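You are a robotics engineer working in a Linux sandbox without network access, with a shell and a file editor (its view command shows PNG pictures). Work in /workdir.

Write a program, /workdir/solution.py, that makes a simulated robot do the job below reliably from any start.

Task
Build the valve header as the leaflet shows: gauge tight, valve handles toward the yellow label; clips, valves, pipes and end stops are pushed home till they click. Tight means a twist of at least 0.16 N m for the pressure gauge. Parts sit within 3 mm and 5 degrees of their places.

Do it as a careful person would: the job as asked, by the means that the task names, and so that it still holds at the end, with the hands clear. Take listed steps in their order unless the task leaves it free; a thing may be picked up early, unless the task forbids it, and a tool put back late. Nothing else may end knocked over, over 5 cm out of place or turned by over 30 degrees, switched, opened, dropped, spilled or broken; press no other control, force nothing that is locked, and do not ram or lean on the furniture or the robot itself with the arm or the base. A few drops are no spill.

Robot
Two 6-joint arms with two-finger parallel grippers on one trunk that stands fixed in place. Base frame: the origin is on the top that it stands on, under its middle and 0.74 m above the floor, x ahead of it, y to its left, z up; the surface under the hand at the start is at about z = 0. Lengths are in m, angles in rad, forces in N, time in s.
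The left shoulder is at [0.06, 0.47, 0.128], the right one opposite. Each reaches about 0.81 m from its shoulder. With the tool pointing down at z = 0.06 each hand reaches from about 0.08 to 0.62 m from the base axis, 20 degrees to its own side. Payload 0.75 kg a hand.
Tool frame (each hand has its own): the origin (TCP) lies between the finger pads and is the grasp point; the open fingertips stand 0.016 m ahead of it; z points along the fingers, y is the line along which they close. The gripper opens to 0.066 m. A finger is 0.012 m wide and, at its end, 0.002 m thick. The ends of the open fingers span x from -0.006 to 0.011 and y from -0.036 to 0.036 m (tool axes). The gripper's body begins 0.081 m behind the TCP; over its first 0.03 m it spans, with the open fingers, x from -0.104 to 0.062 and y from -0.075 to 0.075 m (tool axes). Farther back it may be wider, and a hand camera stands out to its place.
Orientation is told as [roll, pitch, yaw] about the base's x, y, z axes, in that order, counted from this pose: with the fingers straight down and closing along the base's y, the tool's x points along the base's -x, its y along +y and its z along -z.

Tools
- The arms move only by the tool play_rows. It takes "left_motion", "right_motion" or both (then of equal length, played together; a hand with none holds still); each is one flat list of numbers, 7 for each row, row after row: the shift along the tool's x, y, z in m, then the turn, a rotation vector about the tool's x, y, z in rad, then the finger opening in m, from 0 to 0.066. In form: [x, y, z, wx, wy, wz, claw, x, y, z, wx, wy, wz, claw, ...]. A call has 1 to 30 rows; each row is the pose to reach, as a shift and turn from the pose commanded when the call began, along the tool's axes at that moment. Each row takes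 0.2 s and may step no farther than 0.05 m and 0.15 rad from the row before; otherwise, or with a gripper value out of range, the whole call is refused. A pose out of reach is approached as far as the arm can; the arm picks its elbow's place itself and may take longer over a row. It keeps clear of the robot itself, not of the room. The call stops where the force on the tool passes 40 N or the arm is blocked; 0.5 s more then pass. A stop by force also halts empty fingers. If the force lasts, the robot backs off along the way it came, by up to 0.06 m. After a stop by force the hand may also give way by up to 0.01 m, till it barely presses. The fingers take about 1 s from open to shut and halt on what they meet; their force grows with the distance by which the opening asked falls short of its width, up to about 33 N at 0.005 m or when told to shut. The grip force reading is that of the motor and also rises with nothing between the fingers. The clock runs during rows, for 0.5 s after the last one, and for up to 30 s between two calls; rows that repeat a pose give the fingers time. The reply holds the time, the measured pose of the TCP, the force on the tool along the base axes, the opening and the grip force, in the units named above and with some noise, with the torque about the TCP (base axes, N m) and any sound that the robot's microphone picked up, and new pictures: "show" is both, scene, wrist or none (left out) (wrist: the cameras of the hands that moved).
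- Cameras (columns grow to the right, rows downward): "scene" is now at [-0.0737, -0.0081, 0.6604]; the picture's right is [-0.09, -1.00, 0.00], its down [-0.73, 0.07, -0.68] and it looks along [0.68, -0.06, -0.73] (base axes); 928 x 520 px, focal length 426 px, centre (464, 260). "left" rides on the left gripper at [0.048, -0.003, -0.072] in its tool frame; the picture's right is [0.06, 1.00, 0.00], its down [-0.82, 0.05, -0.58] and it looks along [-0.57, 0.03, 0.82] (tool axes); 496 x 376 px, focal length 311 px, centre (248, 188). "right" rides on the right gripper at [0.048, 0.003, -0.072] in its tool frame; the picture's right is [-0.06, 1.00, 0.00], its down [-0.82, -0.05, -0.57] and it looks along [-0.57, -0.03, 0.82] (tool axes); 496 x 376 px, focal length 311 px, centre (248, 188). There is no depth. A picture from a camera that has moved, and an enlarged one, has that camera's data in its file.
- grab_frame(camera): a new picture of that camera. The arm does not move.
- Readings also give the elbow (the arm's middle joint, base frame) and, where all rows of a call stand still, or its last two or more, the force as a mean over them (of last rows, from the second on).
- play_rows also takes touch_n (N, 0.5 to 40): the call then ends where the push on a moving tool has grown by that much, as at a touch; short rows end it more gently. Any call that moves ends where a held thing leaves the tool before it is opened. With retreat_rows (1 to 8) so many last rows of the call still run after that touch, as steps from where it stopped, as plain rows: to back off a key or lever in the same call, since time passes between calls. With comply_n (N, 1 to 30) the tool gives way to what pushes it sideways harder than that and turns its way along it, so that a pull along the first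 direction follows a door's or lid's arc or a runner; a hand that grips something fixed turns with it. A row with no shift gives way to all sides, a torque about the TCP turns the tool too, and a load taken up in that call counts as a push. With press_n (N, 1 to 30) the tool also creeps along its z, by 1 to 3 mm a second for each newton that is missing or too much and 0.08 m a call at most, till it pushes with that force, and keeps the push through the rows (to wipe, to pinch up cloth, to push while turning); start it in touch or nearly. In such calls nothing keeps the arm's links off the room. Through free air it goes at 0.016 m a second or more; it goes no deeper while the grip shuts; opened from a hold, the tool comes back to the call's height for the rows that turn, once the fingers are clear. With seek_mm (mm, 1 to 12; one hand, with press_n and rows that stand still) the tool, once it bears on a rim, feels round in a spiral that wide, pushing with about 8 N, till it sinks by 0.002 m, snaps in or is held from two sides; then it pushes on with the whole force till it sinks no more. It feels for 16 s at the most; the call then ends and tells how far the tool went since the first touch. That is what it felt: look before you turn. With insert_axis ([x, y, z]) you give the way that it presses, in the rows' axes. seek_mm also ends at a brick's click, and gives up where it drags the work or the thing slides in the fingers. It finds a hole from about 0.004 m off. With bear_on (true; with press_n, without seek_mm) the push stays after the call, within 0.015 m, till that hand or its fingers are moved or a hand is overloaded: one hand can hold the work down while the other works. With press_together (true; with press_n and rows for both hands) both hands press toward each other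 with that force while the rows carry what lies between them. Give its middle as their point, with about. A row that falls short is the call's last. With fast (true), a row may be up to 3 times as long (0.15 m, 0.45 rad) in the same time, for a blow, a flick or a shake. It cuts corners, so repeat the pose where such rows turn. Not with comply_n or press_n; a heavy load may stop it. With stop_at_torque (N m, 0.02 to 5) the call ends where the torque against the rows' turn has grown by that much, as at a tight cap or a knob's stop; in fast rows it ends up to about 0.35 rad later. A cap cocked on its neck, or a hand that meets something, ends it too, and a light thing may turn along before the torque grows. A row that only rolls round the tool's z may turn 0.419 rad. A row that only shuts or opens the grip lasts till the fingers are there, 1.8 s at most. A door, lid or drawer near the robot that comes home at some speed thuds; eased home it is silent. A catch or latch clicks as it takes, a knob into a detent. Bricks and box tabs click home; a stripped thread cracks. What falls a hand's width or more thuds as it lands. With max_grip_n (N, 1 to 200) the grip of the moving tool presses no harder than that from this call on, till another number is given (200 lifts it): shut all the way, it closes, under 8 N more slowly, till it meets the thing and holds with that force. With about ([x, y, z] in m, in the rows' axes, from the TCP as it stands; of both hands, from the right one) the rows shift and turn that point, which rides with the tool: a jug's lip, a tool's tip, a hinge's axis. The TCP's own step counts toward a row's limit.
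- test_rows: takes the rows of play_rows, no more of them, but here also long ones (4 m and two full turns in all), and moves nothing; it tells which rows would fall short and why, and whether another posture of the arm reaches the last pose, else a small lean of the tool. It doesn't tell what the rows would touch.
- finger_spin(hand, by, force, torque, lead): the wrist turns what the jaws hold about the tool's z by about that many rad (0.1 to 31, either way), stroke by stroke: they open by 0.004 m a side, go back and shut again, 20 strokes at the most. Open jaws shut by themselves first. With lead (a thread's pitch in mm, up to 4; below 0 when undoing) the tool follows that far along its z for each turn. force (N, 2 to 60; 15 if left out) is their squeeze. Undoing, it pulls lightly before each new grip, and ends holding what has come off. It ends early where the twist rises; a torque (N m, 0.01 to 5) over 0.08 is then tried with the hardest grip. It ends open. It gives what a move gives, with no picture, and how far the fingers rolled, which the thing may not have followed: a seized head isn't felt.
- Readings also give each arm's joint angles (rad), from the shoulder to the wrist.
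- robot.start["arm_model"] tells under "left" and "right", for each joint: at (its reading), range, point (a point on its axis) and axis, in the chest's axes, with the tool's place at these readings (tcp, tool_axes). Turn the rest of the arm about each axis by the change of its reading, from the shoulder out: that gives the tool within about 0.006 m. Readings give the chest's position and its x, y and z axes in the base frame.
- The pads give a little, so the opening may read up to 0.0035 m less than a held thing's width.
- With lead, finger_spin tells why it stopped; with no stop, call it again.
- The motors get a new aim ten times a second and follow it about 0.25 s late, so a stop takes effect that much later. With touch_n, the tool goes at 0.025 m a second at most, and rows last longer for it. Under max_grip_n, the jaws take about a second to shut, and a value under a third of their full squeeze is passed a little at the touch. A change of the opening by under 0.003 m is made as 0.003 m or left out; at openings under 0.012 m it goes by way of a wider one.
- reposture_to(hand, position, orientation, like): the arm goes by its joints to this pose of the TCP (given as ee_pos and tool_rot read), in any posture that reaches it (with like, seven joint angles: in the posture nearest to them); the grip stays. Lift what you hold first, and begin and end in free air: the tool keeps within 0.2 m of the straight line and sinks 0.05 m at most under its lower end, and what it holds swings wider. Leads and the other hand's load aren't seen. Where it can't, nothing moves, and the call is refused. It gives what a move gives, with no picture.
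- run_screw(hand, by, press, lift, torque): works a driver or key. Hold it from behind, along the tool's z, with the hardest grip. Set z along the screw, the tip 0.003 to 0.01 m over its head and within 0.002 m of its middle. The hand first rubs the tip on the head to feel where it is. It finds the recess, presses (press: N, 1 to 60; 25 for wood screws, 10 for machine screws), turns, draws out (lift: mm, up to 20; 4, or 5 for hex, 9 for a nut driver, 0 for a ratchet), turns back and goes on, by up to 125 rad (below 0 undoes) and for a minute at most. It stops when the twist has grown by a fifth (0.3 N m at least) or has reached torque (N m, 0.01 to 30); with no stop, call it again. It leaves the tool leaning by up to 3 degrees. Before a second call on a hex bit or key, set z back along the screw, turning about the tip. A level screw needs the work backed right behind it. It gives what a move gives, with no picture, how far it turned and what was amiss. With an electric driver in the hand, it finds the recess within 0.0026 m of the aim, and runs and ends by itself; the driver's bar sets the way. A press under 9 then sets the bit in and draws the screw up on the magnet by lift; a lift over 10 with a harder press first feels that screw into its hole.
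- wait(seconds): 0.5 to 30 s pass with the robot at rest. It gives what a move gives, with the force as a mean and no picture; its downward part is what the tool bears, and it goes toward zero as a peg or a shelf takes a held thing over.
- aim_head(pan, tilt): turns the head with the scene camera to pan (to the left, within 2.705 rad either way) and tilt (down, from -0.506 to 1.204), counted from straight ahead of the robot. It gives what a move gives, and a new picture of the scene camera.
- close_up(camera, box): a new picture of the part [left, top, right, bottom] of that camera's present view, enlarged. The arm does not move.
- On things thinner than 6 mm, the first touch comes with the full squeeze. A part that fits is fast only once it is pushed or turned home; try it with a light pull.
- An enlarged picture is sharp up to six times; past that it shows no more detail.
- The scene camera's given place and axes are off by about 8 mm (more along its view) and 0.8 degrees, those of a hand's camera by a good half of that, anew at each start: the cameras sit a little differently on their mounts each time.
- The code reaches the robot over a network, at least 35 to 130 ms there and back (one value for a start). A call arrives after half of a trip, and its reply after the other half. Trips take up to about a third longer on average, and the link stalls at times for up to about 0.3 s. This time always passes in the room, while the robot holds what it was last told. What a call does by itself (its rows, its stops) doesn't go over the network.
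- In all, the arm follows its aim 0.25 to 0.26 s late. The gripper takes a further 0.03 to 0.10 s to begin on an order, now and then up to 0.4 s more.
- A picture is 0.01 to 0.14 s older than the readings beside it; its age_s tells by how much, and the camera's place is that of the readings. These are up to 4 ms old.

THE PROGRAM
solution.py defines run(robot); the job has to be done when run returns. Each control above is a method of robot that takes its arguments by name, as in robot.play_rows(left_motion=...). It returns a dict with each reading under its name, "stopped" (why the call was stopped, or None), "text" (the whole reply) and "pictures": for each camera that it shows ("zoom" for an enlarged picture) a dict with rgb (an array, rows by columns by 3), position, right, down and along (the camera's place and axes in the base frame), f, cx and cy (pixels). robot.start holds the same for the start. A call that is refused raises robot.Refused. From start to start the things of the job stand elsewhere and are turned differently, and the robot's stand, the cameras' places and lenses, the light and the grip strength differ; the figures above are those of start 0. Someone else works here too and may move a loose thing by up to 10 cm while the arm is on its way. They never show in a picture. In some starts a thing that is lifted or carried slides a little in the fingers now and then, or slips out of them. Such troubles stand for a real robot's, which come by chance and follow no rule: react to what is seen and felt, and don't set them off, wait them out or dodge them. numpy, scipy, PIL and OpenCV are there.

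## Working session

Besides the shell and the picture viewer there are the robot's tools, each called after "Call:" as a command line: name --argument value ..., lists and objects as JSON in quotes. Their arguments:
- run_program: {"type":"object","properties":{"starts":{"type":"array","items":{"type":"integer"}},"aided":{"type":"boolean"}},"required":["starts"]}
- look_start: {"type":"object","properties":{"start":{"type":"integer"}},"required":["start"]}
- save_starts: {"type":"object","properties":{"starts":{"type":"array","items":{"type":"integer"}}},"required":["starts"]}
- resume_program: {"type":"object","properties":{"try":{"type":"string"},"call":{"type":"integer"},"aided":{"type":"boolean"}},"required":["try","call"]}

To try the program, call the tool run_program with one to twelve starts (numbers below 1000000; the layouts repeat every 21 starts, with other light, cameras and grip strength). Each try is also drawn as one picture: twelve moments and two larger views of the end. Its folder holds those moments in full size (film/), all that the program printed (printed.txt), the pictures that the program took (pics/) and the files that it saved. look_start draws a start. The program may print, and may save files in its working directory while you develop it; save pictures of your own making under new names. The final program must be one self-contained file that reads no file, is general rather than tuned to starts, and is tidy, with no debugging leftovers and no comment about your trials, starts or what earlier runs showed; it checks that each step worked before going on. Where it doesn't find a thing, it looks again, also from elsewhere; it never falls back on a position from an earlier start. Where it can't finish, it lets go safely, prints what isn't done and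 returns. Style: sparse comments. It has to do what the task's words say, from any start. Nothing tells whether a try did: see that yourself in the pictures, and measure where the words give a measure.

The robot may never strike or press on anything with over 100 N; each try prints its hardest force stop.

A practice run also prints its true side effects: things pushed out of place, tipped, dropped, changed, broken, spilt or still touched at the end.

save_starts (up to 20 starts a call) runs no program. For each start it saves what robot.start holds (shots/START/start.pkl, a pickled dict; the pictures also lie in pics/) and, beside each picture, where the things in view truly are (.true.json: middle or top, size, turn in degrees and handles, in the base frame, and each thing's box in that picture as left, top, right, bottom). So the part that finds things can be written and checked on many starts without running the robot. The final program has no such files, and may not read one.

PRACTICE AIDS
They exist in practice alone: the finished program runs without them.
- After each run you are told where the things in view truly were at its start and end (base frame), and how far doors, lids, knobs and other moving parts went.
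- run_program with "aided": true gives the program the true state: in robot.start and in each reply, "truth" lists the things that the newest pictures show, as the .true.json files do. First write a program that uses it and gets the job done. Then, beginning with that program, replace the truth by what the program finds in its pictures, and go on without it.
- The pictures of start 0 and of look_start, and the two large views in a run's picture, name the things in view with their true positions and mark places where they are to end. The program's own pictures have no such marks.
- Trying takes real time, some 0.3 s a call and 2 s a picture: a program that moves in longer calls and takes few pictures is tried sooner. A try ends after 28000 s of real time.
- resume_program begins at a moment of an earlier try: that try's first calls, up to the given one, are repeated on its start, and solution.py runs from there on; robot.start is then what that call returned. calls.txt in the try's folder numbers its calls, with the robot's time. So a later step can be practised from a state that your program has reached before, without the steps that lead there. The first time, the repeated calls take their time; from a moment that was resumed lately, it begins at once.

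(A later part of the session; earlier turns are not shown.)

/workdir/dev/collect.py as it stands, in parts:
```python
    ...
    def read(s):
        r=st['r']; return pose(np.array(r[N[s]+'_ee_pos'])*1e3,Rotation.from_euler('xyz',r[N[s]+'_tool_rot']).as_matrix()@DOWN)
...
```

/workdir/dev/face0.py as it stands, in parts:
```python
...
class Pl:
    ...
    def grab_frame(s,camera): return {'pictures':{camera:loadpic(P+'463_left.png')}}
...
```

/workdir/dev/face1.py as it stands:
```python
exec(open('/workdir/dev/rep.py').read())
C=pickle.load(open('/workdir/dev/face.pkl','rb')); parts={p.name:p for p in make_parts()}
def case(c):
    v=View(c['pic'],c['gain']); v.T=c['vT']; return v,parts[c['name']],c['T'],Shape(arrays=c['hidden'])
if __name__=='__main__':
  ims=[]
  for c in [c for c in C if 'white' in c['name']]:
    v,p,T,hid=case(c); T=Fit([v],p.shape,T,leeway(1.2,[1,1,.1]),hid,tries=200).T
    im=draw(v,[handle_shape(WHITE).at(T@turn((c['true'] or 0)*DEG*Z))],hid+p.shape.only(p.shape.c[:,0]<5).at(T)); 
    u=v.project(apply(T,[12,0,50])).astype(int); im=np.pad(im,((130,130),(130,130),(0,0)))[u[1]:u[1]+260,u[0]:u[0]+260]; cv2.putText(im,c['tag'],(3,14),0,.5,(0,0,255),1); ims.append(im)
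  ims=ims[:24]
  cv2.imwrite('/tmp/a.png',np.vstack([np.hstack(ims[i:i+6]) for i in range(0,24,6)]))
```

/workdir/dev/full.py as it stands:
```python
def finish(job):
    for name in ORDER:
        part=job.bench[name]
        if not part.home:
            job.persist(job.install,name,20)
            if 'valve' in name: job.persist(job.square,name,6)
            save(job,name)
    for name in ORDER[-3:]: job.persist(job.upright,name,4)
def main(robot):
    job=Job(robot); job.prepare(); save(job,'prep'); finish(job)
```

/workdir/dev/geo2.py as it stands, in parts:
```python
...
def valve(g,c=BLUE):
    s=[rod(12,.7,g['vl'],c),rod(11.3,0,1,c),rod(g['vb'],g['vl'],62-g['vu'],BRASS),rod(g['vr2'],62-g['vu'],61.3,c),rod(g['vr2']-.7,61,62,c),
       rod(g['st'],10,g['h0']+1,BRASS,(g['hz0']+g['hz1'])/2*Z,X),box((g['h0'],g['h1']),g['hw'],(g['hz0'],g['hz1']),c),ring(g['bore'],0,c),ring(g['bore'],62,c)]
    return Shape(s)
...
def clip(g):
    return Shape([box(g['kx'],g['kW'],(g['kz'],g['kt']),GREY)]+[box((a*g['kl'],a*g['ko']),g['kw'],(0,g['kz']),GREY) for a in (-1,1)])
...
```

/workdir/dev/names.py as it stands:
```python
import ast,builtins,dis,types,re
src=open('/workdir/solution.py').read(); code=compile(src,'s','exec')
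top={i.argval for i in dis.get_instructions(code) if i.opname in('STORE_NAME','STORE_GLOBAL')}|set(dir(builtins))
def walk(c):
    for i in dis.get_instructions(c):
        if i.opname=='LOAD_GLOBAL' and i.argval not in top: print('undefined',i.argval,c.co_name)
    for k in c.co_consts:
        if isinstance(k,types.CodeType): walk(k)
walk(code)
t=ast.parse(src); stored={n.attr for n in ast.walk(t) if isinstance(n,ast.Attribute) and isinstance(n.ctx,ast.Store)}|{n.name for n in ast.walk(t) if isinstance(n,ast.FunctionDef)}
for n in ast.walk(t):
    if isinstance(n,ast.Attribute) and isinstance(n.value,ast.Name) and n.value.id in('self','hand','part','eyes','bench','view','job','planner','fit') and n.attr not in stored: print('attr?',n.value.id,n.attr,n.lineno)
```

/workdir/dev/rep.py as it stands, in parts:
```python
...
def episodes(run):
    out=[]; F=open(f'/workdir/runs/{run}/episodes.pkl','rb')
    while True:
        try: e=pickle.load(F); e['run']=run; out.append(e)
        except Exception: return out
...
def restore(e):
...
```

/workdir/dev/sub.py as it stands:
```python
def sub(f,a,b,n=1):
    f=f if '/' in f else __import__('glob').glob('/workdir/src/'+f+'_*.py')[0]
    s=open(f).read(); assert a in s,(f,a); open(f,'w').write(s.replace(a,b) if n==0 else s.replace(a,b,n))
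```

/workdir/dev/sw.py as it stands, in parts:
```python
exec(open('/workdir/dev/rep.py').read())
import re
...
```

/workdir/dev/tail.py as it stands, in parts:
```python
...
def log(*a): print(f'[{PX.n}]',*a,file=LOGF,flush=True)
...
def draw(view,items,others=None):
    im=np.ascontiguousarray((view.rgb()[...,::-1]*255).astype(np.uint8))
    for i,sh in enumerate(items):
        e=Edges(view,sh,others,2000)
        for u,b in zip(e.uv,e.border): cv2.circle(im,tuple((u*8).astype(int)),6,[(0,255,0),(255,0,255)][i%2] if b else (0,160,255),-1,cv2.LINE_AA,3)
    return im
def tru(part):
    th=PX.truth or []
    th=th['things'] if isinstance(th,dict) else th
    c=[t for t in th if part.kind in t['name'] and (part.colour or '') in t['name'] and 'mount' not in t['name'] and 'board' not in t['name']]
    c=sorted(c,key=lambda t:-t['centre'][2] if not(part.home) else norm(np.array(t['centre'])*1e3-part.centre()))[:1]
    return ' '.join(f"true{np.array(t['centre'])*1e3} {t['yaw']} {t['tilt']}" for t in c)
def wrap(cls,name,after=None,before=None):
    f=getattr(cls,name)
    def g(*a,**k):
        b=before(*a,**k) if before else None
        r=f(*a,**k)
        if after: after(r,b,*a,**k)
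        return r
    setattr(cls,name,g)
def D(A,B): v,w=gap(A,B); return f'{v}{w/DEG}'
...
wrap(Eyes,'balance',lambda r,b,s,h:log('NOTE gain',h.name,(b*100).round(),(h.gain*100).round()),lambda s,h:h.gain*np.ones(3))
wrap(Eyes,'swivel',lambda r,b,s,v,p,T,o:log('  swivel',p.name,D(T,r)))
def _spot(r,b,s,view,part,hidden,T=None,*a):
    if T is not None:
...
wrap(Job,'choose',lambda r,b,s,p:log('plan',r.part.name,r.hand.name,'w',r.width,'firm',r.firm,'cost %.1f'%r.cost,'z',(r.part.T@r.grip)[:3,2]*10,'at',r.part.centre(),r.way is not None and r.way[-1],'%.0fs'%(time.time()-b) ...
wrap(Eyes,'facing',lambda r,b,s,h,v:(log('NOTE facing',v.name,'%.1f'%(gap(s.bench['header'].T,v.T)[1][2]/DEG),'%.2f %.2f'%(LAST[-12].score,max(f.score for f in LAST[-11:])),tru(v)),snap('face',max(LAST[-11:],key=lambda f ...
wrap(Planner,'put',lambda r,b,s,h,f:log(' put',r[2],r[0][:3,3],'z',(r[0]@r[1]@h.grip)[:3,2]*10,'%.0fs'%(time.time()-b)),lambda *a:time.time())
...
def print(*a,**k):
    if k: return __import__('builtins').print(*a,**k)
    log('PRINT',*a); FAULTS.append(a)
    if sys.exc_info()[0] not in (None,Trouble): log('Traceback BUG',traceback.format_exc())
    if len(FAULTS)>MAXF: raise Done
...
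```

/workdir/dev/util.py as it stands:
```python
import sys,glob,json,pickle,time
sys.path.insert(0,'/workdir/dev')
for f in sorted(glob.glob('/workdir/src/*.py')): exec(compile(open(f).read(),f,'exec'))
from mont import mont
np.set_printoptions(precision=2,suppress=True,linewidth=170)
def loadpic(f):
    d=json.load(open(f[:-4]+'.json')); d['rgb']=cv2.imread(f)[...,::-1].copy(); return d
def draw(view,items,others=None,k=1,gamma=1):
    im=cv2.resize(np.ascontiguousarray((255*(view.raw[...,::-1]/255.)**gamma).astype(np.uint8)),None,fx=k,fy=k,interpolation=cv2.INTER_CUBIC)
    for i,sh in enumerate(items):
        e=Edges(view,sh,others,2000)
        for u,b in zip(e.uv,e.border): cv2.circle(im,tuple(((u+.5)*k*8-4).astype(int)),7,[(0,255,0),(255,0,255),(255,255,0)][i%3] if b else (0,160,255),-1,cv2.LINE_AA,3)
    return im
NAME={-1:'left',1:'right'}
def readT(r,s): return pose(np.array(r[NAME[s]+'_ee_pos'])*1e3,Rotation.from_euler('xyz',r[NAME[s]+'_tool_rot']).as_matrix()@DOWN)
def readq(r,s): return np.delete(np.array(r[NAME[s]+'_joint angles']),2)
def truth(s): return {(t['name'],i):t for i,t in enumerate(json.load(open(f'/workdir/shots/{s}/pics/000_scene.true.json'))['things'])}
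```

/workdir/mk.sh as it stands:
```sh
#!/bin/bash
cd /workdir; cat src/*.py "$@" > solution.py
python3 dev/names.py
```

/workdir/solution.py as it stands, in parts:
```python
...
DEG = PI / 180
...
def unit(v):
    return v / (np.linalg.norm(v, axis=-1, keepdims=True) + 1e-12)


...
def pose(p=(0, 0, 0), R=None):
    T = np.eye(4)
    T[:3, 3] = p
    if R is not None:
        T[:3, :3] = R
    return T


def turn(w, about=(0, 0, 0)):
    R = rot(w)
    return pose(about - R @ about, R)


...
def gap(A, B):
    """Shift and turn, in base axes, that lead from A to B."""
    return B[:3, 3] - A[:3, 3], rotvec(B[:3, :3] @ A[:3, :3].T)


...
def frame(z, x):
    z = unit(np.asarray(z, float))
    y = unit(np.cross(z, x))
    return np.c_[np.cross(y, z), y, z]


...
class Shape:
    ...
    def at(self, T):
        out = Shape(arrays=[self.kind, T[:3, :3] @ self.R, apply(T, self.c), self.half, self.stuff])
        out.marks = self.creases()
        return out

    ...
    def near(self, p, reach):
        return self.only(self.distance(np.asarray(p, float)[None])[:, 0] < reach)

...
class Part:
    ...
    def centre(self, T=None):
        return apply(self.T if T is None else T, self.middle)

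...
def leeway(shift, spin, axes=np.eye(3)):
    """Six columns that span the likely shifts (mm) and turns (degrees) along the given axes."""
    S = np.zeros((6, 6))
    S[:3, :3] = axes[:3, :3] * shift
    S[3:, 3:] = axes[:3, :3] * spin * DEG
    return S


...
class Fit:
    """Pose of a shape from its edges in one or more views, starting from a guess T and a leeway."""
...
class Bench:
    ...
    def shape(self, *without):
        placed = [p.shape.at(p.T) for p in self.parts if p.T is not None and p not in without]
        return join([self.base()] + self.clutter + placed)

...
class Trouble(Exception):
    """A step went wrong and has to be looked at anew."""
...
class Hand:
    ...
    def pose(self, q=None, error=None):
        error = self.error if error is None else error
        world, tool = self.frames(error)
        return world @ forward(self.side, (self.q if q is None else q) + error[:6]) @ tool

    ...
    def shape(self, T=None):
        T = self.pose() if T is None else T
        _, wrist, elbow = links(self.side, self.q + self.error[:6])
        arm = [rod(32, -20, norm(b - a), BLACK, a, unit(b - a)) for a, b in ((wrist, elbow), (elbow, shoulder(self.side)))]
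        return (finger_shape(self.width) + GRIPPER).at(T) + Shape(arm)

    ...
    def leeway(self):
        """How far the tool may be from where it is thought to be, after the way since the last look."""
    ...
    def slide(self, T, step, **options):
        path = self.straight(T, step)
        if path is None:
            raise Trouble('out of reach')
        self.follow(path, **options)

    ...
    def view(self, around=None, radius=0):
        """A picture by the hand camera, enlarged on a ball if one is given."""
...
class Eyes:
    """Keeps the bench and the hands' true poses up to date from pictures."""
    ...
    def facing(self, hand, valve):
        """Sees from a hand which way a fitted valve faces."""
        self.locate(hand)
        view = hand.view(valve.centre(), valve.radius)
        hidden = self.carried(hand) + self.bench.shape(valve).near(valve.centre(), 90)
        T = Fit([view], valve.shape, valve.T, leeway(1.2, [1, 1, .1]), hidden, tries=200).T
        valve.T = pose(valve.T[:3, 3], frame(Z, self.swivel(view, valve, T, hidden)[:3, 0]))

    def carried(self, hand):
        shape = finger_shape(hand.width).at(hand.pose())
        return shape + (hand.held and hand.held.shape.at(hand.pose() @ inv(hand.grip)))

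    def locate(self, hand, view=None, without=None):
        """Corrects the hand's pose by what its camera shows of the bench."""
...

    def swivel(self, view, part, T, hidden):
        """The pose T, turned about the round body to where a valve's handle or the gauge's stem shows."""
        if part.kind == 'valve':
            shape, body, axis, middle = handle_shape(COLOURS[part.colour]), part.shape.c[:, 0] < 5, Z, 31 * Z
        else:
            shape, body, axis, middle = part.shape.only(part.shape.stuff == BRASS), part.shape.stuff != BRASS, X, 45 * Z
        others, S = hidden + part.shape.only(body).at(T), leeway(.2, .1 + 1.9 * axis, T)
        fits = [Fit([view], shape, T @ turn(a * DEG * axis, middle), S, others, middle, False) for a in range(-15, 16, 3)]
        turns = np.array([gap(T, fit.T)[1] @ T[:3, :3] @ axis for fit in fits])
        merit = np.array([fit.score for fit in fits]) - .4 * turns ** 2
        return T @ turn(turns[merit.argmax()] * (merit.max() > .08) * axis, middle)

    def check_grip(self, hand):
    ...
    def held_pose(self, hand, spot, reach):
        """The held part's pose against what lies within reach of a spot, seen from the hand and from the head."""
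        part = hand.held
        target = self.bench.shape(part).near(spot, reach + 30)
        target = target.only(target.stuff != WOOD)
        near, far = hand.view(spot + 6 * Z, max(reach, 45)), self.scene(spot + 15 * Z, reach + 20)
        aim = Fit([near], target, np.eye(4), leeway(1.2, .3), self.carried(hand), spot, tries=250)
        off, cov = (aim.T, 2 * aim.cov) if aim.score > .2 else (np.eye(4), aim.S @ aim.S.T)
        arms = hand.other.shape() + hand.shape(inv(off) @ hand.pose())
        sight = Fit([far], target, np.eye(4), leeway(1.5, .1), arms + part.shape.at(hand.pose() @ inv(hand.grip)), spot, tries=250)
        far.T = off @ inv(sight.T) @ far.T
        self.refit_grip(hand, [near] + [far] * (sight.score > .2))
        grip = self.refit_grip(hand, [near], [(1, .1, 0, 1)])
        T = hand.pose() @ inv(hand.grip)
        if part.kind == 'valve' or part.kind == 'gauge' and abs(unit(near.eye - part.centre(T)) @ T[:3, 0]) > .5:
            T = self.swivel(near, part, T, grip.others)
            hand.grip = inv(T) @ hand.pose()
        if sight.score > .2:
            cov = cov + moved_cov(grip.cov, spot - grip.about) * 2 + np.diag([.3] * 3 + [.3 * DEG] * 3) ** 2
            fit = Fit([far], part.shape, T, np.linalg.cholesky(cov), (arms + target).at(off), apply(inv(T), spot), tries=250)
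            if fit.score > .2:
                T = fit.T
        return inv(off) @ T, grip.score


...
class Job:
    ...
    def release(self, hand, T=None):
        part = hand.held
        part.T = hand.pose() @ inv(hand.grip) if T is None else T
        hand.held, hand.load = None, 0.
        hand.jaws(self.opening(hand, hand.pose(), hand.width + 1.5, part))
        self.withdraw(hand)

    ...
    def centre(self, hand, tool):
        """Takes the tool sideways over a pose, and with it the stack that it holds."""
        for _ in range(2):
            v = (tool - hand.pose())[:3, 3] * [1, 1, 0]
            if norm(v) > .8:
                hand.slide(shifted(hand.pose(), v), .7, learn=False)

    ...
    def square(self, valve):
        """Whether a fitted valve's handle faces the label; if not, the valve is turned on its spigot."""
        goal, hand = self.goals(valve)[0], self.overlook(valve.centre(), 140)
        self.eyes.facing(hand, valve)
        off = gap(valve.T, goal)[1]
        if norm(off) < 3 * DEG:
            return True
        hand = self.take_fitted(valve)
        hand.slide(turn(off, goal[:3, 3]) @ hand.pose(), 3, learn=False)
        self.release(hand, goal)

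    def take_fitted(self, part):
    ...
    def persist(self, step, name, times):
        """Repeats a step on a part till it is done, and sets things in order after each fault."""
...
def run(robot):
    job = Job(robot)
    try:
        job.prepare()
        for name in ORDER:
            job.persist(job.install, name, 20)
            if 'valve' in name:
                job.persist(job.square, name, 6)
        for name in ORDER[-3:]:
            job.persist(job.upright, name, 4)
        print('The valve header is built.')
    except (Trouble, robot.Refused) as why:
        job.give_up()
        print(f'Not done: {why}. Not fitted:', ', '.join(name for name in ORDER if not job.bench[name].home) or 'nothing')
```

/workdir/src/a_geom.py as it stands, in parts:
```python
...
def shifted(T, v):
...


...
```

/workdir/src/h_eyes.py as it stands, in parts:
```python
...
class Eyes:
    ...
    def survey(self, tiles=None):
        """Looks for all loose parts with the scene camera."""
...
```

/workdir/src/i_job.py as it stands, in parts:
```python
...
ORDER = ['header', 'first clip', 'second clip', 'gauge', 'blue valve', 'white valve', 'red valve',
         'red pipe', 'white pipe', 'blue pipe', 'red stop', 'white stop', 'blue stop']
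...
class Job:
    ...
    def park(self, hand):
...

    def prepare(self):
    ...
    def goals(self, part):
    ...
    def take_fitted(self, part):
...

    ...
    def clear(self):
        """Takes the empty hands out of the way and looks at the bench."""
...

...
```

```bash
cd /workdir; cat > /tmp/ed.py <<'E'
exec(open('/workdir/dev/sub.py').read())
sub('h','''        """Sees from a hand which way a fitted valve faces."""
''','''        """Sees from a hand which way a fitted valve faces; tells whether its handle showed clearly."""
''')
sub('h','''        valve.T = pose(valve.T[:3, 3], frame(Z, self.swivel(view, valve, T, hidden)[:3, 0]))
''','''        turns, poses, fits = self.swivels(view, valve, T, hidden, 180)
        merit = np.array([fit.score + fit.explained / 10 for fit in fits])
        best = merit.argmax()
        if merit[best] > max(merit[np.cos(turns - turns[best]) < np.cos(10 * DEG)].max() + .04, .1):
            valve.T = pose(valve.T[:3, 3], frame(Z, poses[best][:3, 0]))
            return True
''')
sub('h','''    def swivel(self, view, part, T, hidden):
        """The pose T, turned about the round body to where a valve's handle or the gauge's stem shows."""
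''','''    def swivels(self, view, part, T, hidden, reach):
        """Turns of the pose T about the round body at which a valve's handle or the gauge's stem may show, with poses and fits."""
''')
sub('h','for a in range(-15, 16, 3)]','for a in range(-reach, reach + 1, 3)]')
sub('h','''        merit = np.array([fit.score for fit in fits]) - .4 * turns ** 2
        return T @ turn(turns[merit.argmax()] * (merit.max() > .08) * axis, middle)
''','''        return turns, [T @ turn(a * axis, middle) for a in turns], fits
''')
sub('h','''        if part.kind == 'valve' or part.kind == 'gauge' and abs(unit(near.eye - part.centre(T)) @ T[:3, 0]) > .5:
            T = self.swivel(near, part, T, grip.others)
''','''        # a swivel shows only where it goes across the line of sight
        front, side, _ = np.abs(unit(near.eye - part.centre(T)) @ T[:3, :3])
        if part.kind == 'valve' and side < .7 or part.kind == 'gauge' and front > .5:
            turns, poses, fits = self.swivels(near, part, T, grip.others, 15)
            merit = np.array([fit.score for fit in fits]) - .4 * turns ** 2
            T = poses[merit.argmax()] if merit.max() > .08 else T
''')
sub('i','''        self.eyes.facing(hand, valve)
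''','''        if not self.eyes.facing(hand, valve):
            raise Trouble('its handle is not to be seen')
''')
sub('i','''        hand.slide(turn(off, goal[:3, 3]) @ hand.pose(), 3, learn=False)
        self.release(hand, goal)
''','''        step = np.clip(off, -.5, .5)
        hand.slide(turn(step, goal[:3, 3]) @ hand.pose(), 3, learn=False)
        self.release(hand, turn(step - off, goal[:3, 3]) @ goal)
''')
sub('i','job.persist(job.square, name, 6)','job.persist(job.square, name, 12)')
sub('/workdir/dev/tail.py',"wrap(Eyes,'swivel',lambda r,b,s,v,p,T,o:log('  swivel',p.name,D(T,r)))\n",'')
sub('/workdir/dev/tail.py',"log('NOTE facing',v.name,","log('NOTE facing',r,v.name,")
sub('/workdir/dev/full.py',"job.square,name,6","job.square,name,12")
E
python3 /tmp/ed.py; ./mk.sh; diff dev/bak/final1.py solution.py; awk 'length>135' solution.py
cat > dev/face3.py <<'E'
__name__='x'
exec(open('/workdir/dev/face1.py').read())
rng=np.random.default_rng(1)
for c in C[int(sys.argv[1])::2]:
    v,p,T0,hid=case(c); line=''
    for off in (0,rng.uniform(15,50)*rng.choice([-1,1]),rng.uniform(60,300)):
        T=Fit([v],p.shape,T0@turn(off*DEG*Z),leeway(1.2,[1,1,.1]),hid,tries=200).T
        turns,poses,fits=Eyes.swivels(None,v,p,T,hid,180); m=np.array([f.score+f.explained/10 for f in fits]); i=m.argmax(); nx=m[np.cos(turns-turns[i])<np.cos(10*DEG)].max()
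        a=gap(T0,poses[i])[1][2]/DEG; ok=m[i]>max(nx+.04,.1)
        line+=f" | {a:6.1f} {m[i]:.2f} {nx:.2f} {'' if ok else 'UNSURE'}{'WRONG' if ok and abs(a-(c['true'] or 0))>3 else ''}"
    print(f"{c['tag']:15s}{p.colour:6s} true {c['true']}",line,flush=True)
E
(python3 dev/face3.py 0 > /tmp/f0 & python3 dev/face3.py 1 > /tmp/f1; wait); cat /tmp/f0 /tmp/f1 | grep -E "^525|UNSURE|WRONG"; cat /tmp/f0 /tmp/f1 | wc -l
```

```text
1928c1928
<         """Sees from a hand which way a fitted valve faces."""
---
>         """Sees from a hand which way a fitted valve faces; tells whether its handle showed clearly."""
1933c1933,1938
<         valve.T = pose(valve.T[:3, 3], frame(Z, self.swivel(view, valve, T, hidden)[:3, 0]))
---
>         turns, poses, fits = self.swivels(view, valve, T, hidden, 180)
>         merit = np.array([fit.score + fit.explained / 10 for fit in fits])
>         best = merit.argmax()
>         if merit[best] > max(merit[np.cos(turns - turns[best]) < np.cos(10 * DEG)].max() + .04, .1):
>             valve.T = pose(valve.T[:3, 3], frame(Z, poses[best][:3, 0]))
>             return True
2007,2008c2012,2013
<     def swivel(self, view, part, T, hidden):
<         """The pose T, turned about the round body to where a valve's handle or the gauge's stem shows."""
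---
>     def swivels(self, view, part, T, hidden, reach):
>         """Turns of the pose T about the round body at which a valve's handle or the gauge's stem may show, with poses and fits."""
2014c2019
<         fits = [Fit([view], shape, T @ turn(a * DEG * axis, middle), S, others, middle, False) for a in range(-15, 16, 3)]
---
>         fits = [Fit([view], shape, T @ turn(a * DEG * axis, middle), S, others, middle, False) for a in range(-reach, reach + 1, 3)]
2016,2017c2021
<         merit = np.array([fit.score for fit in fits]) - .4 * turns ** 2
<         return T @ turn(turns[merit.argmax()] * (merit.max() > .08) * axis, middle)
---
>         return turns, [T @ turn(a * axis, middle) for a in turns], fits
2037,2038c2041,2046
<         if part.kind == 'valve' or part.kind == 'gauge' and abs(unit(near.eye - part.centre(T)) @ T[:3, 0]) > .5:
<             T = self.swivel(near, part, T, grip.others)
---
>         # a swivel shows only where it goes across the line of sight
>         front, side, _ = np.abs(unit(near.eye - part.centre(T)) @ T[:3, :3])
>         if part.kind == 'valve' and side < .7 or part.kind == 'gauge' and front > .5:
>             turns, poses, fits = self.swivels(near, part, T, grip.others, 15)
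>             merit = np.array([fit.score for fit in fits]) - .4 * turns ** 2
>             T = poses[merit.argmax()] if merit.max() > .08 else T
2420c2428,2429
<         self.eyes.facing(hand, valve)
---
>         if not self.eyes.facing(hand, valve):
>             raise Trouble('its handle is not to be seen')
2425,2426c2434,2436
<         hand.slide(turn(off, goal[:3, 3]) @ hand.pose(), 3, learn=False)
<         self.release(hand, goal)
---
>         step = np.clip(off, -.5, .5)
>         hand.slide(turn(step, goal[:3, 3]) @ hand.pose(), 3, learn=False)
>         self.release(hand, turn(step - off, goal[:3, 3]) @ goal)
2563c2573
<                 job.persist(job.square, name, 6)
---
>                 job.persist(job.square, name, 12)
525            white  true 24.0  |   23.5 0.15 0.01  |   23.4 0.19 0.01  |   23.3 0.22 0.01 
start129:339   blue   true 0.0  |   -0.3 0.24 0.20 UNSURE |   -0.4 0.24 0.20 UNSURE |   -0.7 0.22 0.20 UNSURE
start221:456   white  true 1.0  | -149.6 0.19 0.17 UNSURE | -148.7 0.19 0.16 UNSURE | -149.6 0.19 0.17 UNSURE
start409:496   white  true None  |    3.1 0.19 0.11 WRONG |    2.9 0.21 0.09  |    2.0 0.16 0.11 
start419:404   white  true None  |   -1.8 0.21 0.02  |    5.4 0.08 0.04 UNSURE |    9.9 0.16 0.09 WRONG
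start409:409   blue   true None  |    2.3 0.29 0.04  |    5.4 0.17 0.01 WRONG |    5.5 0.16 0.02 WRONG
start419:347   blue   true None  |    2.6 0.32 0.05  |    2.8 0.32 0.01  |    3.0 0.31 0.02 WRONG
96
```

```bash
cd /workdir; cat > /tmp/ed.py <<'E'
exec(open('/workdir/dev/sub.py').read())
sub('h','merit = np.array([fit.score + fit.explained / 10 for fit in fits])','merit = np.array([fit.score + fit.explained / 10 for fit in fits]) - .02 * (1 - np.cos(turns))')
E
python3 /tmp/ed.py; sed -i 's/for f in fits\]); i=m.argmax()/for f in fits])-.02*(1-np.cos(turns)); i=m.argmax()/' dev/face3.py
cat > dev/sq.py <<'E'
def main(robot):
    job=Job(robot); b=job.bench; survey=job.eyes.survey
    def first(tiles=None):
        for n in ORDER[:6]:
            p=b[n]; p.T=job.goals(p)[0]; p.home=True
            if n=='header': p.T=shifted(p.T,2*Y)
        job.eyes.survey=survey; survey(tiles)
    job.eyes.survey=first
    job.prepare()
    job.persist(job.square,'white valve',12); log('WHITE DONE',tru(b['white valve']))
    v=job.current=b['blue valve']; goal=job.goals(v)[0]
    for _ in range(2):
        hand=job.take_fitted(v); step=turn(-.4*Z,goal[:3,3])
        hand.slide(step@hand.pose(),3,learn=False); job.release(hand,step@v.T); job.park(hand)
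    v.T=goal
    job.persist(job.square,'blue valve',12); log('BLUE DONE',tru(v)); job.clear()
E
./mk.sh dev/tail.py dev/sq.py; sed -n 405,417p runs/077_start525/calls.txt
```

```text
405 761.7 s play_rows
406 762.7 s play_rows
407 763.6 s play_rows
408 764.8 s play_rows
409 766.0 s play_rows
410 768.2 s play_rows
411 774.2 s play_rows
412 774.3 s close_up
413 774.5 s close_up
414 781.6 s play_rows
415 783.6 s play_rows
416 783.7 s grab_frame
417 784.1 s close_up
```

Call:
resume_program --try "077_start525" --call 413

```text
start 525: the program ran to its end; ended at 775 s after 0 calls; force stops 0; side effects: none; picture: runs/078_start525/film.png
truly, at the start (base frame, m): brass header middle [0.575, 0.041, 0.039], turned 90.0 degrees; saddle clip middle [0.558, -0.192, 0.024], turned -107.0 degrees; saddle clip middle [0.611, 0.258, 0.024], turned -19.0 degrees; pressure gauge middle [0.6, 0.36, 0.049], turned 90.0 degrees; red push-fit valve middle [0.599, -0.235, 0.024], turned 164.0 degrees; white push-fit valve middle [0.632, -0.054, 0.024], turned 69.0 degrees; blue push-fit valve middle [0.293, -0.196, 0.01], turned 173.0 degrees; red pipe length middle [0.52, 0.285, 0.057], turned 90.0 degrees; white pipe length middle [0.445, 0.285, 0.057], turned 90.0 degrees; blue pipe length middle [0.37, 0.285, 0.057], turned 90.0 degrees; red end stop middle [0.478, -0.335, 0.011], turned 102.0 degrees; white end stop middle [0.522, 0.369, 0.025], turned 15.0 degrees; blue end stop middle [0.482, -0.27, 0.025], turned -21.0 degrees; leaflet middle [0.168, -0.022, 0.133], turned 92.0 degrees; header mount middle [0.425, 0.05, 0.042], turned 90.0 degrees; valve header board middle [0.485, 0.05, 0.016], turned 90.0 degrees
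truly, at the end (base frame, m): brass header middle [0.424, 0.042, 0.066], turned 90.0 degrees; saddle clip middle [0.425, -0.074, 0.068], turned -89.0 degrees; saddle clip middle [0.424, 0.176, 0.068], turned -90.0 degrees; pressure gauge middle [0.423, 0.137, 0.107], turned 90.0 degrees; red push-fit valve middle [0.599, -0.235, 0.024], turned 164.0 degrees; white push-fit valve middle [0.431, 0.03, 0.105], turned 114.0 degrees; blue push-fit valve middle [0.431, 0.082, 0.105], turned 91.0 degrees; red pipe length middle [0.52, 0.285, 0.057], turned 90.0 degrees; white pipe length middle [0.445, 0.285, 0.057], turned 90.0 degrees; blue pipe length middle [0.37, 0.285, 0.057], turned 90.0 degrees; red end stop middle [0.478, -0.335, 0.011], turned 102.0 degrees; white end stop middle [0.522, 0.369, 0.025], turned 15.0 degrees; blue end stop middle [0.482, -0.27, 0.025], turned -22.0 degrees; scrap tray middle [0.3, 0.495, 0.013], turned 90.0 degrees
s = self.told_lens = inv(self.read) @ camera_pose(robot.start['pictures'][self.name])
                                                              ~~~~~~~~~~~~~~~~~~~~~~~^^^^^^^^^^^
KeyError: 'left'
```

```bash
cd /workdir; python3 - <<'E'
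s=open('dev/sq.py').read()
s=s.replace("    job=Job(robot);","    robot.start=dict(robot.wait(seconds=.5)); robot.start['pictures']={c:robot.grab_frame(camera=c)['pictures'][c] for c in ('left','right')}\n    job=Job(robot);")
open('dev/sq.py','w').write(s)
E
./mk.sh dev/tail.py dev/sq.py
```

```text
(no output)
```

Call:
resume_program --try "077_start525" --call 413

```text
start 525: the program ran to its end; ended at 778 s after 5 calls; force stops 0; side effects: none; picture: runs/079_start525/film.png
truly, at the start (base frame, m): brass header middle [0.575, 0.041, 0.039], turned 90.0 degrees; saddle clip middle [0.558, -0.192, 0.024], turned -107.0 degrees; saddle clip middle [0.611, 0.258, 0.024], turned -19.0 degrees; pressure gauge middle [0.6, 0.36, 0.049], turned 90.0 degrees; red push-fit valve middle [0.599, -0.235, 0.024], turned 164.0 degrees; white push-fit valve middle [0.632, -0.054, 0.024], turned 69.0 degrees; blue push-fit valve middle [0.293, -0.196, 0.01], turned 173.0 degrees; red pipe length middle [0.52, 0.285, 0.057], turned 90.0 degrees; white pipe length middle [0.445, 0.285, 0.057], turned 90.0 degrees; blue pipe length middle [0.37, 0.285, 0.057], turned 90.0 degrees; red end stop middle [0.478, -0.335, 0.011], turned 102.0 degrees; white end stop middle [0.522, 0.369, 0.025], turned 15.0 degrees; blue end stop middle [0.482, -0.27, 0.025], turned -21.0 degrees; leaflet middle [0.168, -0.022, 0.133], turned 92.0 degrees; header mount middle [0.425, 0.05, 0.042], turned 90.0 degrees; valve header board middle [0.485, 0.05, 0.016], turned 90.0 degrees
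truly, at the end (base frame, m): brass header middle [0.424, 0.042, 0.066], turned 90.0 degrees; saddle clip middle [0.425, -0.074, 0.068], turned -89.0 degrees; saddle clip middle [0.424, 0.176, 0.068], turned -90.0 degrees; pressure gauge middle [0.423, 0.137, 0.107], turned 90.0 degrees; red push-fit valve middle [0.599, -0.235, 0.024], turned 164.0 degrees; white push-fit valve middle [0.431, 0.03, 0.105], turned 114.0 degrees; blue push-fit valve middle [0.431, 0.082, 0.105], turned 91.0 degrees; red pipe length middle [0.52, 0.285, 0.057], turned 90.0 degrees; white pipe length middle [0.445, 0.285, 0.057], turned 90.0 degrees; blue pipe length middle [0.37, 0.285, 0.057], turned 90.0 degrees; red end stop middle [0.478, -0.335, 0.011], turned 102.0 degrees; white end stop middle [0.522, 0.369, 0.025], turned 15.0 degrees; blue end stop middle [0.482, -0.27, 0.025], turned -22.0 degrees; scrap tray middle [0.3, 0.495, 0.013], turned 90.0 degrees
.py", line 2714, in g
    head=pickle.dumps((light(JOB[0]),[enc(x) for x in a],{n:enc(x) for n,x in k.items()})); i=len(PICS); DEPTH_[0]=1
AttributeError: Can't get local object 'main.<locals>.first'
```

```bash
cd /workdir; grep -E "NOTE facing|PRINT|DONE|END|   !|jaws|Error" runs/079_start525/log.txt
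```

```text
AttributeError: Can't get local object 'main.<locals>.first'
[5] END t=778 real=4 robot=3
```

```bash
cd /workdir; python3 - <<'E'
s=open('dev/sq.py').read()
s=s.replace("survey=job.eyes.survey","survey=Eyes.survey").replace("def first(tiles=None)","def first(e,tiles=None)").replace("job.eyes.survey=survey; survey(tiles)","Eyes.survey=survey; survey(e,tiles)").replace("job.eyes.survey=first","Eyes.survey=first")
open('dev/sq.py','w').write(s)
E
cat dev/sq.py; ./mk.sh dev/tail.py dev/sq.py
```

```text
def main(robot):
    robot.start=dict(robot.wait(seconds=.5)); robot.start['pictures']={c:robot.grab_frame(camera=c)['pictures'][c] for c in ('left','right')}
    job=Job(robot); b=job.bench; survey=Eyes.survey
    def first(e,tiles=None):
        for n in ORDER[:6]:
            p=b[n]; p.T=job.goals(p)[0]; p.home=True
            if n=='header': p.T=shifted(p.T,2*Y)
        Eyes.survey=survey; survey(e,tiles)
    Eyes.survey=first
    job.prepare()
    job.persist(job.square,'white valve',12); log('WHITE DONE',tru(b['white valve']))
    v=job.current=b['blue valve']; goal=job.goals(v)[0]
    for _ in range(2):
        hand=job.take_fitted(v); step=turn(-.4*Z,goal[:3,3])
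        hand.slide(step@hand.pose(),3,learn=False); job.release(hand,step@v.T); job.park(hand)
    v.T=goal
    job.persist(job.square,'blue valve',12); log('BLUE DONE',tru(v)); job.clear()
```

Call:
resume_program --try "077_start525" --call 413

```text
start 525: the program ran to its end; ended at 1061 s after 125 calls; force stops 0; side effects: none; picture: runs/080_start525/film.png
truly, at the start (base frame, m): brass header middle [0.575, 0.041, 0.039], turned 90.0 degrees; saddle clip middle [0.558, -0.192, 0.024], turned -107.0 degrees; saddle clip middle [0.611, 0.258, 0.024], turned -19.0 degrees; pressure gauge middle [0.6, 0.36, 0.049], turned 90.0 degrees; red push-fit valve middle [0.599, -0.235, 0.024], turned 164.0 degrees; white push-fit valve middle [0.632, -0.054, 0.024], turned 69.0 degrees; blue push-fit valve middle [0.293, -0.196, 0.01], turned 173.0 degrees; red pipe length middle [0.52, 0.285, 0.057], turned 90.0 degrees; white pipe length middle [0.445, 0.285, 0.057], turned 90.0 degrees; blue pipe length middle [0.37, 0.285, 0.057], turned 90.0 degrees; red end stop middle [0.478, -0.335, 0.011], turned 102.0 degrees; white end stop middle [0.522, 0.369, 0.025], turned 15.0 degrees; blue end stop middle [0.482, -0.27, 0.025], turned -21.0 degrees; leaflet middle [0.168, -0.022, 0.133], turned 92.0 degrees; header mount middle [0.425, 0.05, 0.042], turned 90.0 degrees; valve header board middle [0.485, 0.05, 0.016], turned 90.0 degrees
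truly, at the end (base frame, m): brass header middle [0.424, 0.042, 0.066], turned 90.0 degrees; saddle clip middle [0.424, -0.074, 0.068], turned -89.0 degrees; saddle clip middle [0.424, 0.176, 0.068], turned -90.0 degrees; pressure gauge middle [0.423, 0.137, 0.107], turned 90.0 degrees; red push-fit valve middle [0.599, -0.235, 0.024], turned 164.0 degrees; white push-fit valve middle [0.431, 0.027, 0.105], turned 90.0 degrees; blue push-fit valve middle [0.43, 0.082, 0.105], turned 88.0 degrees; red pipe length middle [0.52, 0.285, 0.057], turned 90.0 degrees; white pipe length middle [0.445, 0.285, 0.057], turned 90.0 degrees; blue pipe length middle [0.37, 0.285, 0.057], turned 90.0 degrees; red end stop middle [0.478, -0.335, 0.011], turned 102.0 degrees; white end stop middle [0.522, 0.369, 0.025], turned 15.0 degrees; blue end stop middle [0.482, -0.27, 0.025], turned -22.0 degrees; scrap tray middle [0.3, 0.495, 0.013], turned 90.0 degrees
```

```bash
cd /workdir; grep -E "NOTE facing|PRINT|DONE|END|   !|jaws|Error" runs/080_start525/log.txt
```

```text
[33] NOTE facing None white valve 0.0 0.00 0.00 
[33] PRINT white valve: its handle is not to be seen
[41] NOTE facing True white valve 24.1 0.00 0.00 
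[49]     jaws 0 -> 36.1 33.0
[52]     jaws 49.6 -> 49.0 0.1
[58] NOTE facing True white valve -0.1 0.00 0.00 
[58] WHITE DONE 
[66]     jaws 0 -> 36.1 33.4
[69]     jaws 49.6 -> 49.0 0.0
[77]     jaws 0 -> 36.1 33.0
[80]     jaws 49.6 -> 49.0 0.1
[87] NOTE facing None blue valve 0.0 0.00 0.00 
[87] PRINT blue valve: its handle is not to be seen
[94] NOTE facing True blue valve -43.7 0.00 0.00 
[101]     jaws 0 -> 36.1 33.0
[104]     jaws 49.6 -> 49.0 0.1
[108] NOTE facing True blue valve -14.6 0.00 0.00 
[116]     jaws 0 -> 36.5 33.0
[118]     jaws 50.0 -> 50.2 0.1
[122] NOTE facing True blue valve -1.6 0.00 0.00 
[122] BLUE DONE 
[125] END t=1060 real=451 robot=418
```

```bash
cd /workdir; ./mk.sh; md5sum solution.py; cat > dev/face4.py <<'E'
exec(open('/workdir/dev/rep.py').read())
ims=[]
for e in episodes('080_start525'):
    if e['name']!='facing': continue
    job,(hand,valve),k=restore(e); T0=valve.T
    job.eyes.locate(hand); v=hand.view(valve.centre(),valve.radius); hid=job.eyes.carried(hand)+job.bench.shape(valve).near(valve.centre(),90)
    b=Fit([v],valve.shape,valve.T,leeway(1.2,[1,1,.1]),hid,tries=200); T=b.T
    turns,poses,fits=job.eyes.swivels(v,valve,T,hid,180); m=np.array([f.score+f.explained/10 for f in fits])-.02*(1-np.cos(turns)); i=m.argmax(); j=np.where(np.cos(turns-turns[i])<np.cos(10*DEG),m,-9).argmax()
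    print(e['n'],valve.name,'body %.2f'%b.score,D(T0,T),'best %.1f %.2f next %.1f %.2f'%(turns[i]/DEG,m[i],turns[j]/DEG,m[j]),v.eye-valve.centre())
    im=draw(v,[valve.shape.at(poses[i])],hid); cv2.putText(im,str(e['n']),(3,20),0,.7,(0,0,255),2); ims.append(cv2.resize(im,(496,376)))
cv2.imwrite('/tmp/a.png',np.vstack([np.hstack(ims[:3]),np.hstack(ims[3:6])]))
E
python3 dev/face4.py
```

```text
1a34789a8bf55bd67d86eb2edb4160fe  solution.py
33 white valve body 0.19 [-0.1 -0.9  0.7][1.1 0.2 0. ] best 24.9 0.15 next 3.0 0.07 [ -3.06   8.51 165.28]
41 white valve body 0.30 [-0.5  0.1  1.1][1.8 0.3 0. ] best 24.4 0.17 next -105.5 0.02 [ -6.35  19.5  209.45]
58 white valve body 0.36 [-0.5 -0.1  0.6][ 2.  -0.3 -0. ] best -0.1 0.46 next 27.8 0.12 [  3.54  34.91 170.02]
87 blue valve body 0.37 [-0.3 -0.1  0. ][ 0.2 -0.2  0. ] best -42.7 0.12 next 6.7 0.09 [-12.5   -7.66 173.17]
94 blue valve body 0.39 [0.6 0.  0.2][-0.1 -0.6 -0. ] best -43.7 0.23 next -88.0 0.01 [ 15.99  20.66 165.48]
108 blue valve body 0.41 [-0.2  0.1  0.2][-0.1 -0.5  0. ] best 0.5 0.27 next 94.1 0.05 [ -1.58   9.65 160.69]
122 blue valve body 0.43 [-0.3 -0.4  0.3][-0.5  0.  -0. ] best -1.0 0.27 next 88.3 0.05 [  9.1    4.38 142.29]
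```

View /tmp/a.png

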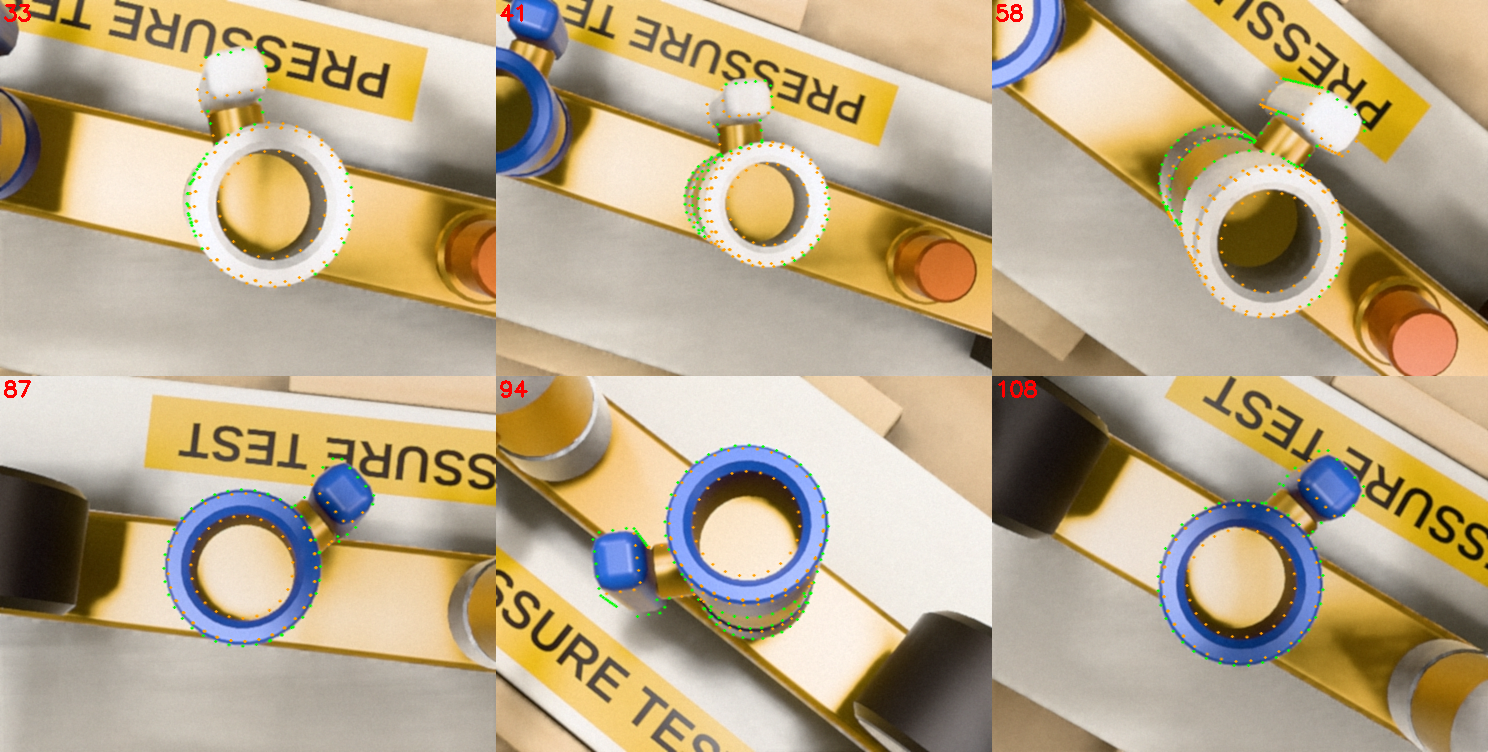

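```bash
cd /workdir; grep -c "DEV\|pickle\|open(" solution.py; awk 'length>135' solution.py; cp solution.py dev/bak/final2.py; md5sum solution.py; tail -16 solution.py
```

```text
0
1a34789a8bf55bd67d86eb2edb4160fe  solution.py


def run(robot):
    job = Job(robot)
    try:
        job.prepare()
        for name in ORDER:
            job.persist(job.install, name, 20)
            if 'valve' in name:
                job.persist(job.square, name, 12)
        for name in ORDER[-3:]:
            job.persist(job.upright, name, 4)
        print('The valve header is built.')
    except (Trouble, robot.Refused) as why:
        job.give_up()
        print(f'Not done: {why}. Not fitted:', ', '.join(name for name in ORDER if not job.bench[name].home) or 'nothing')
```

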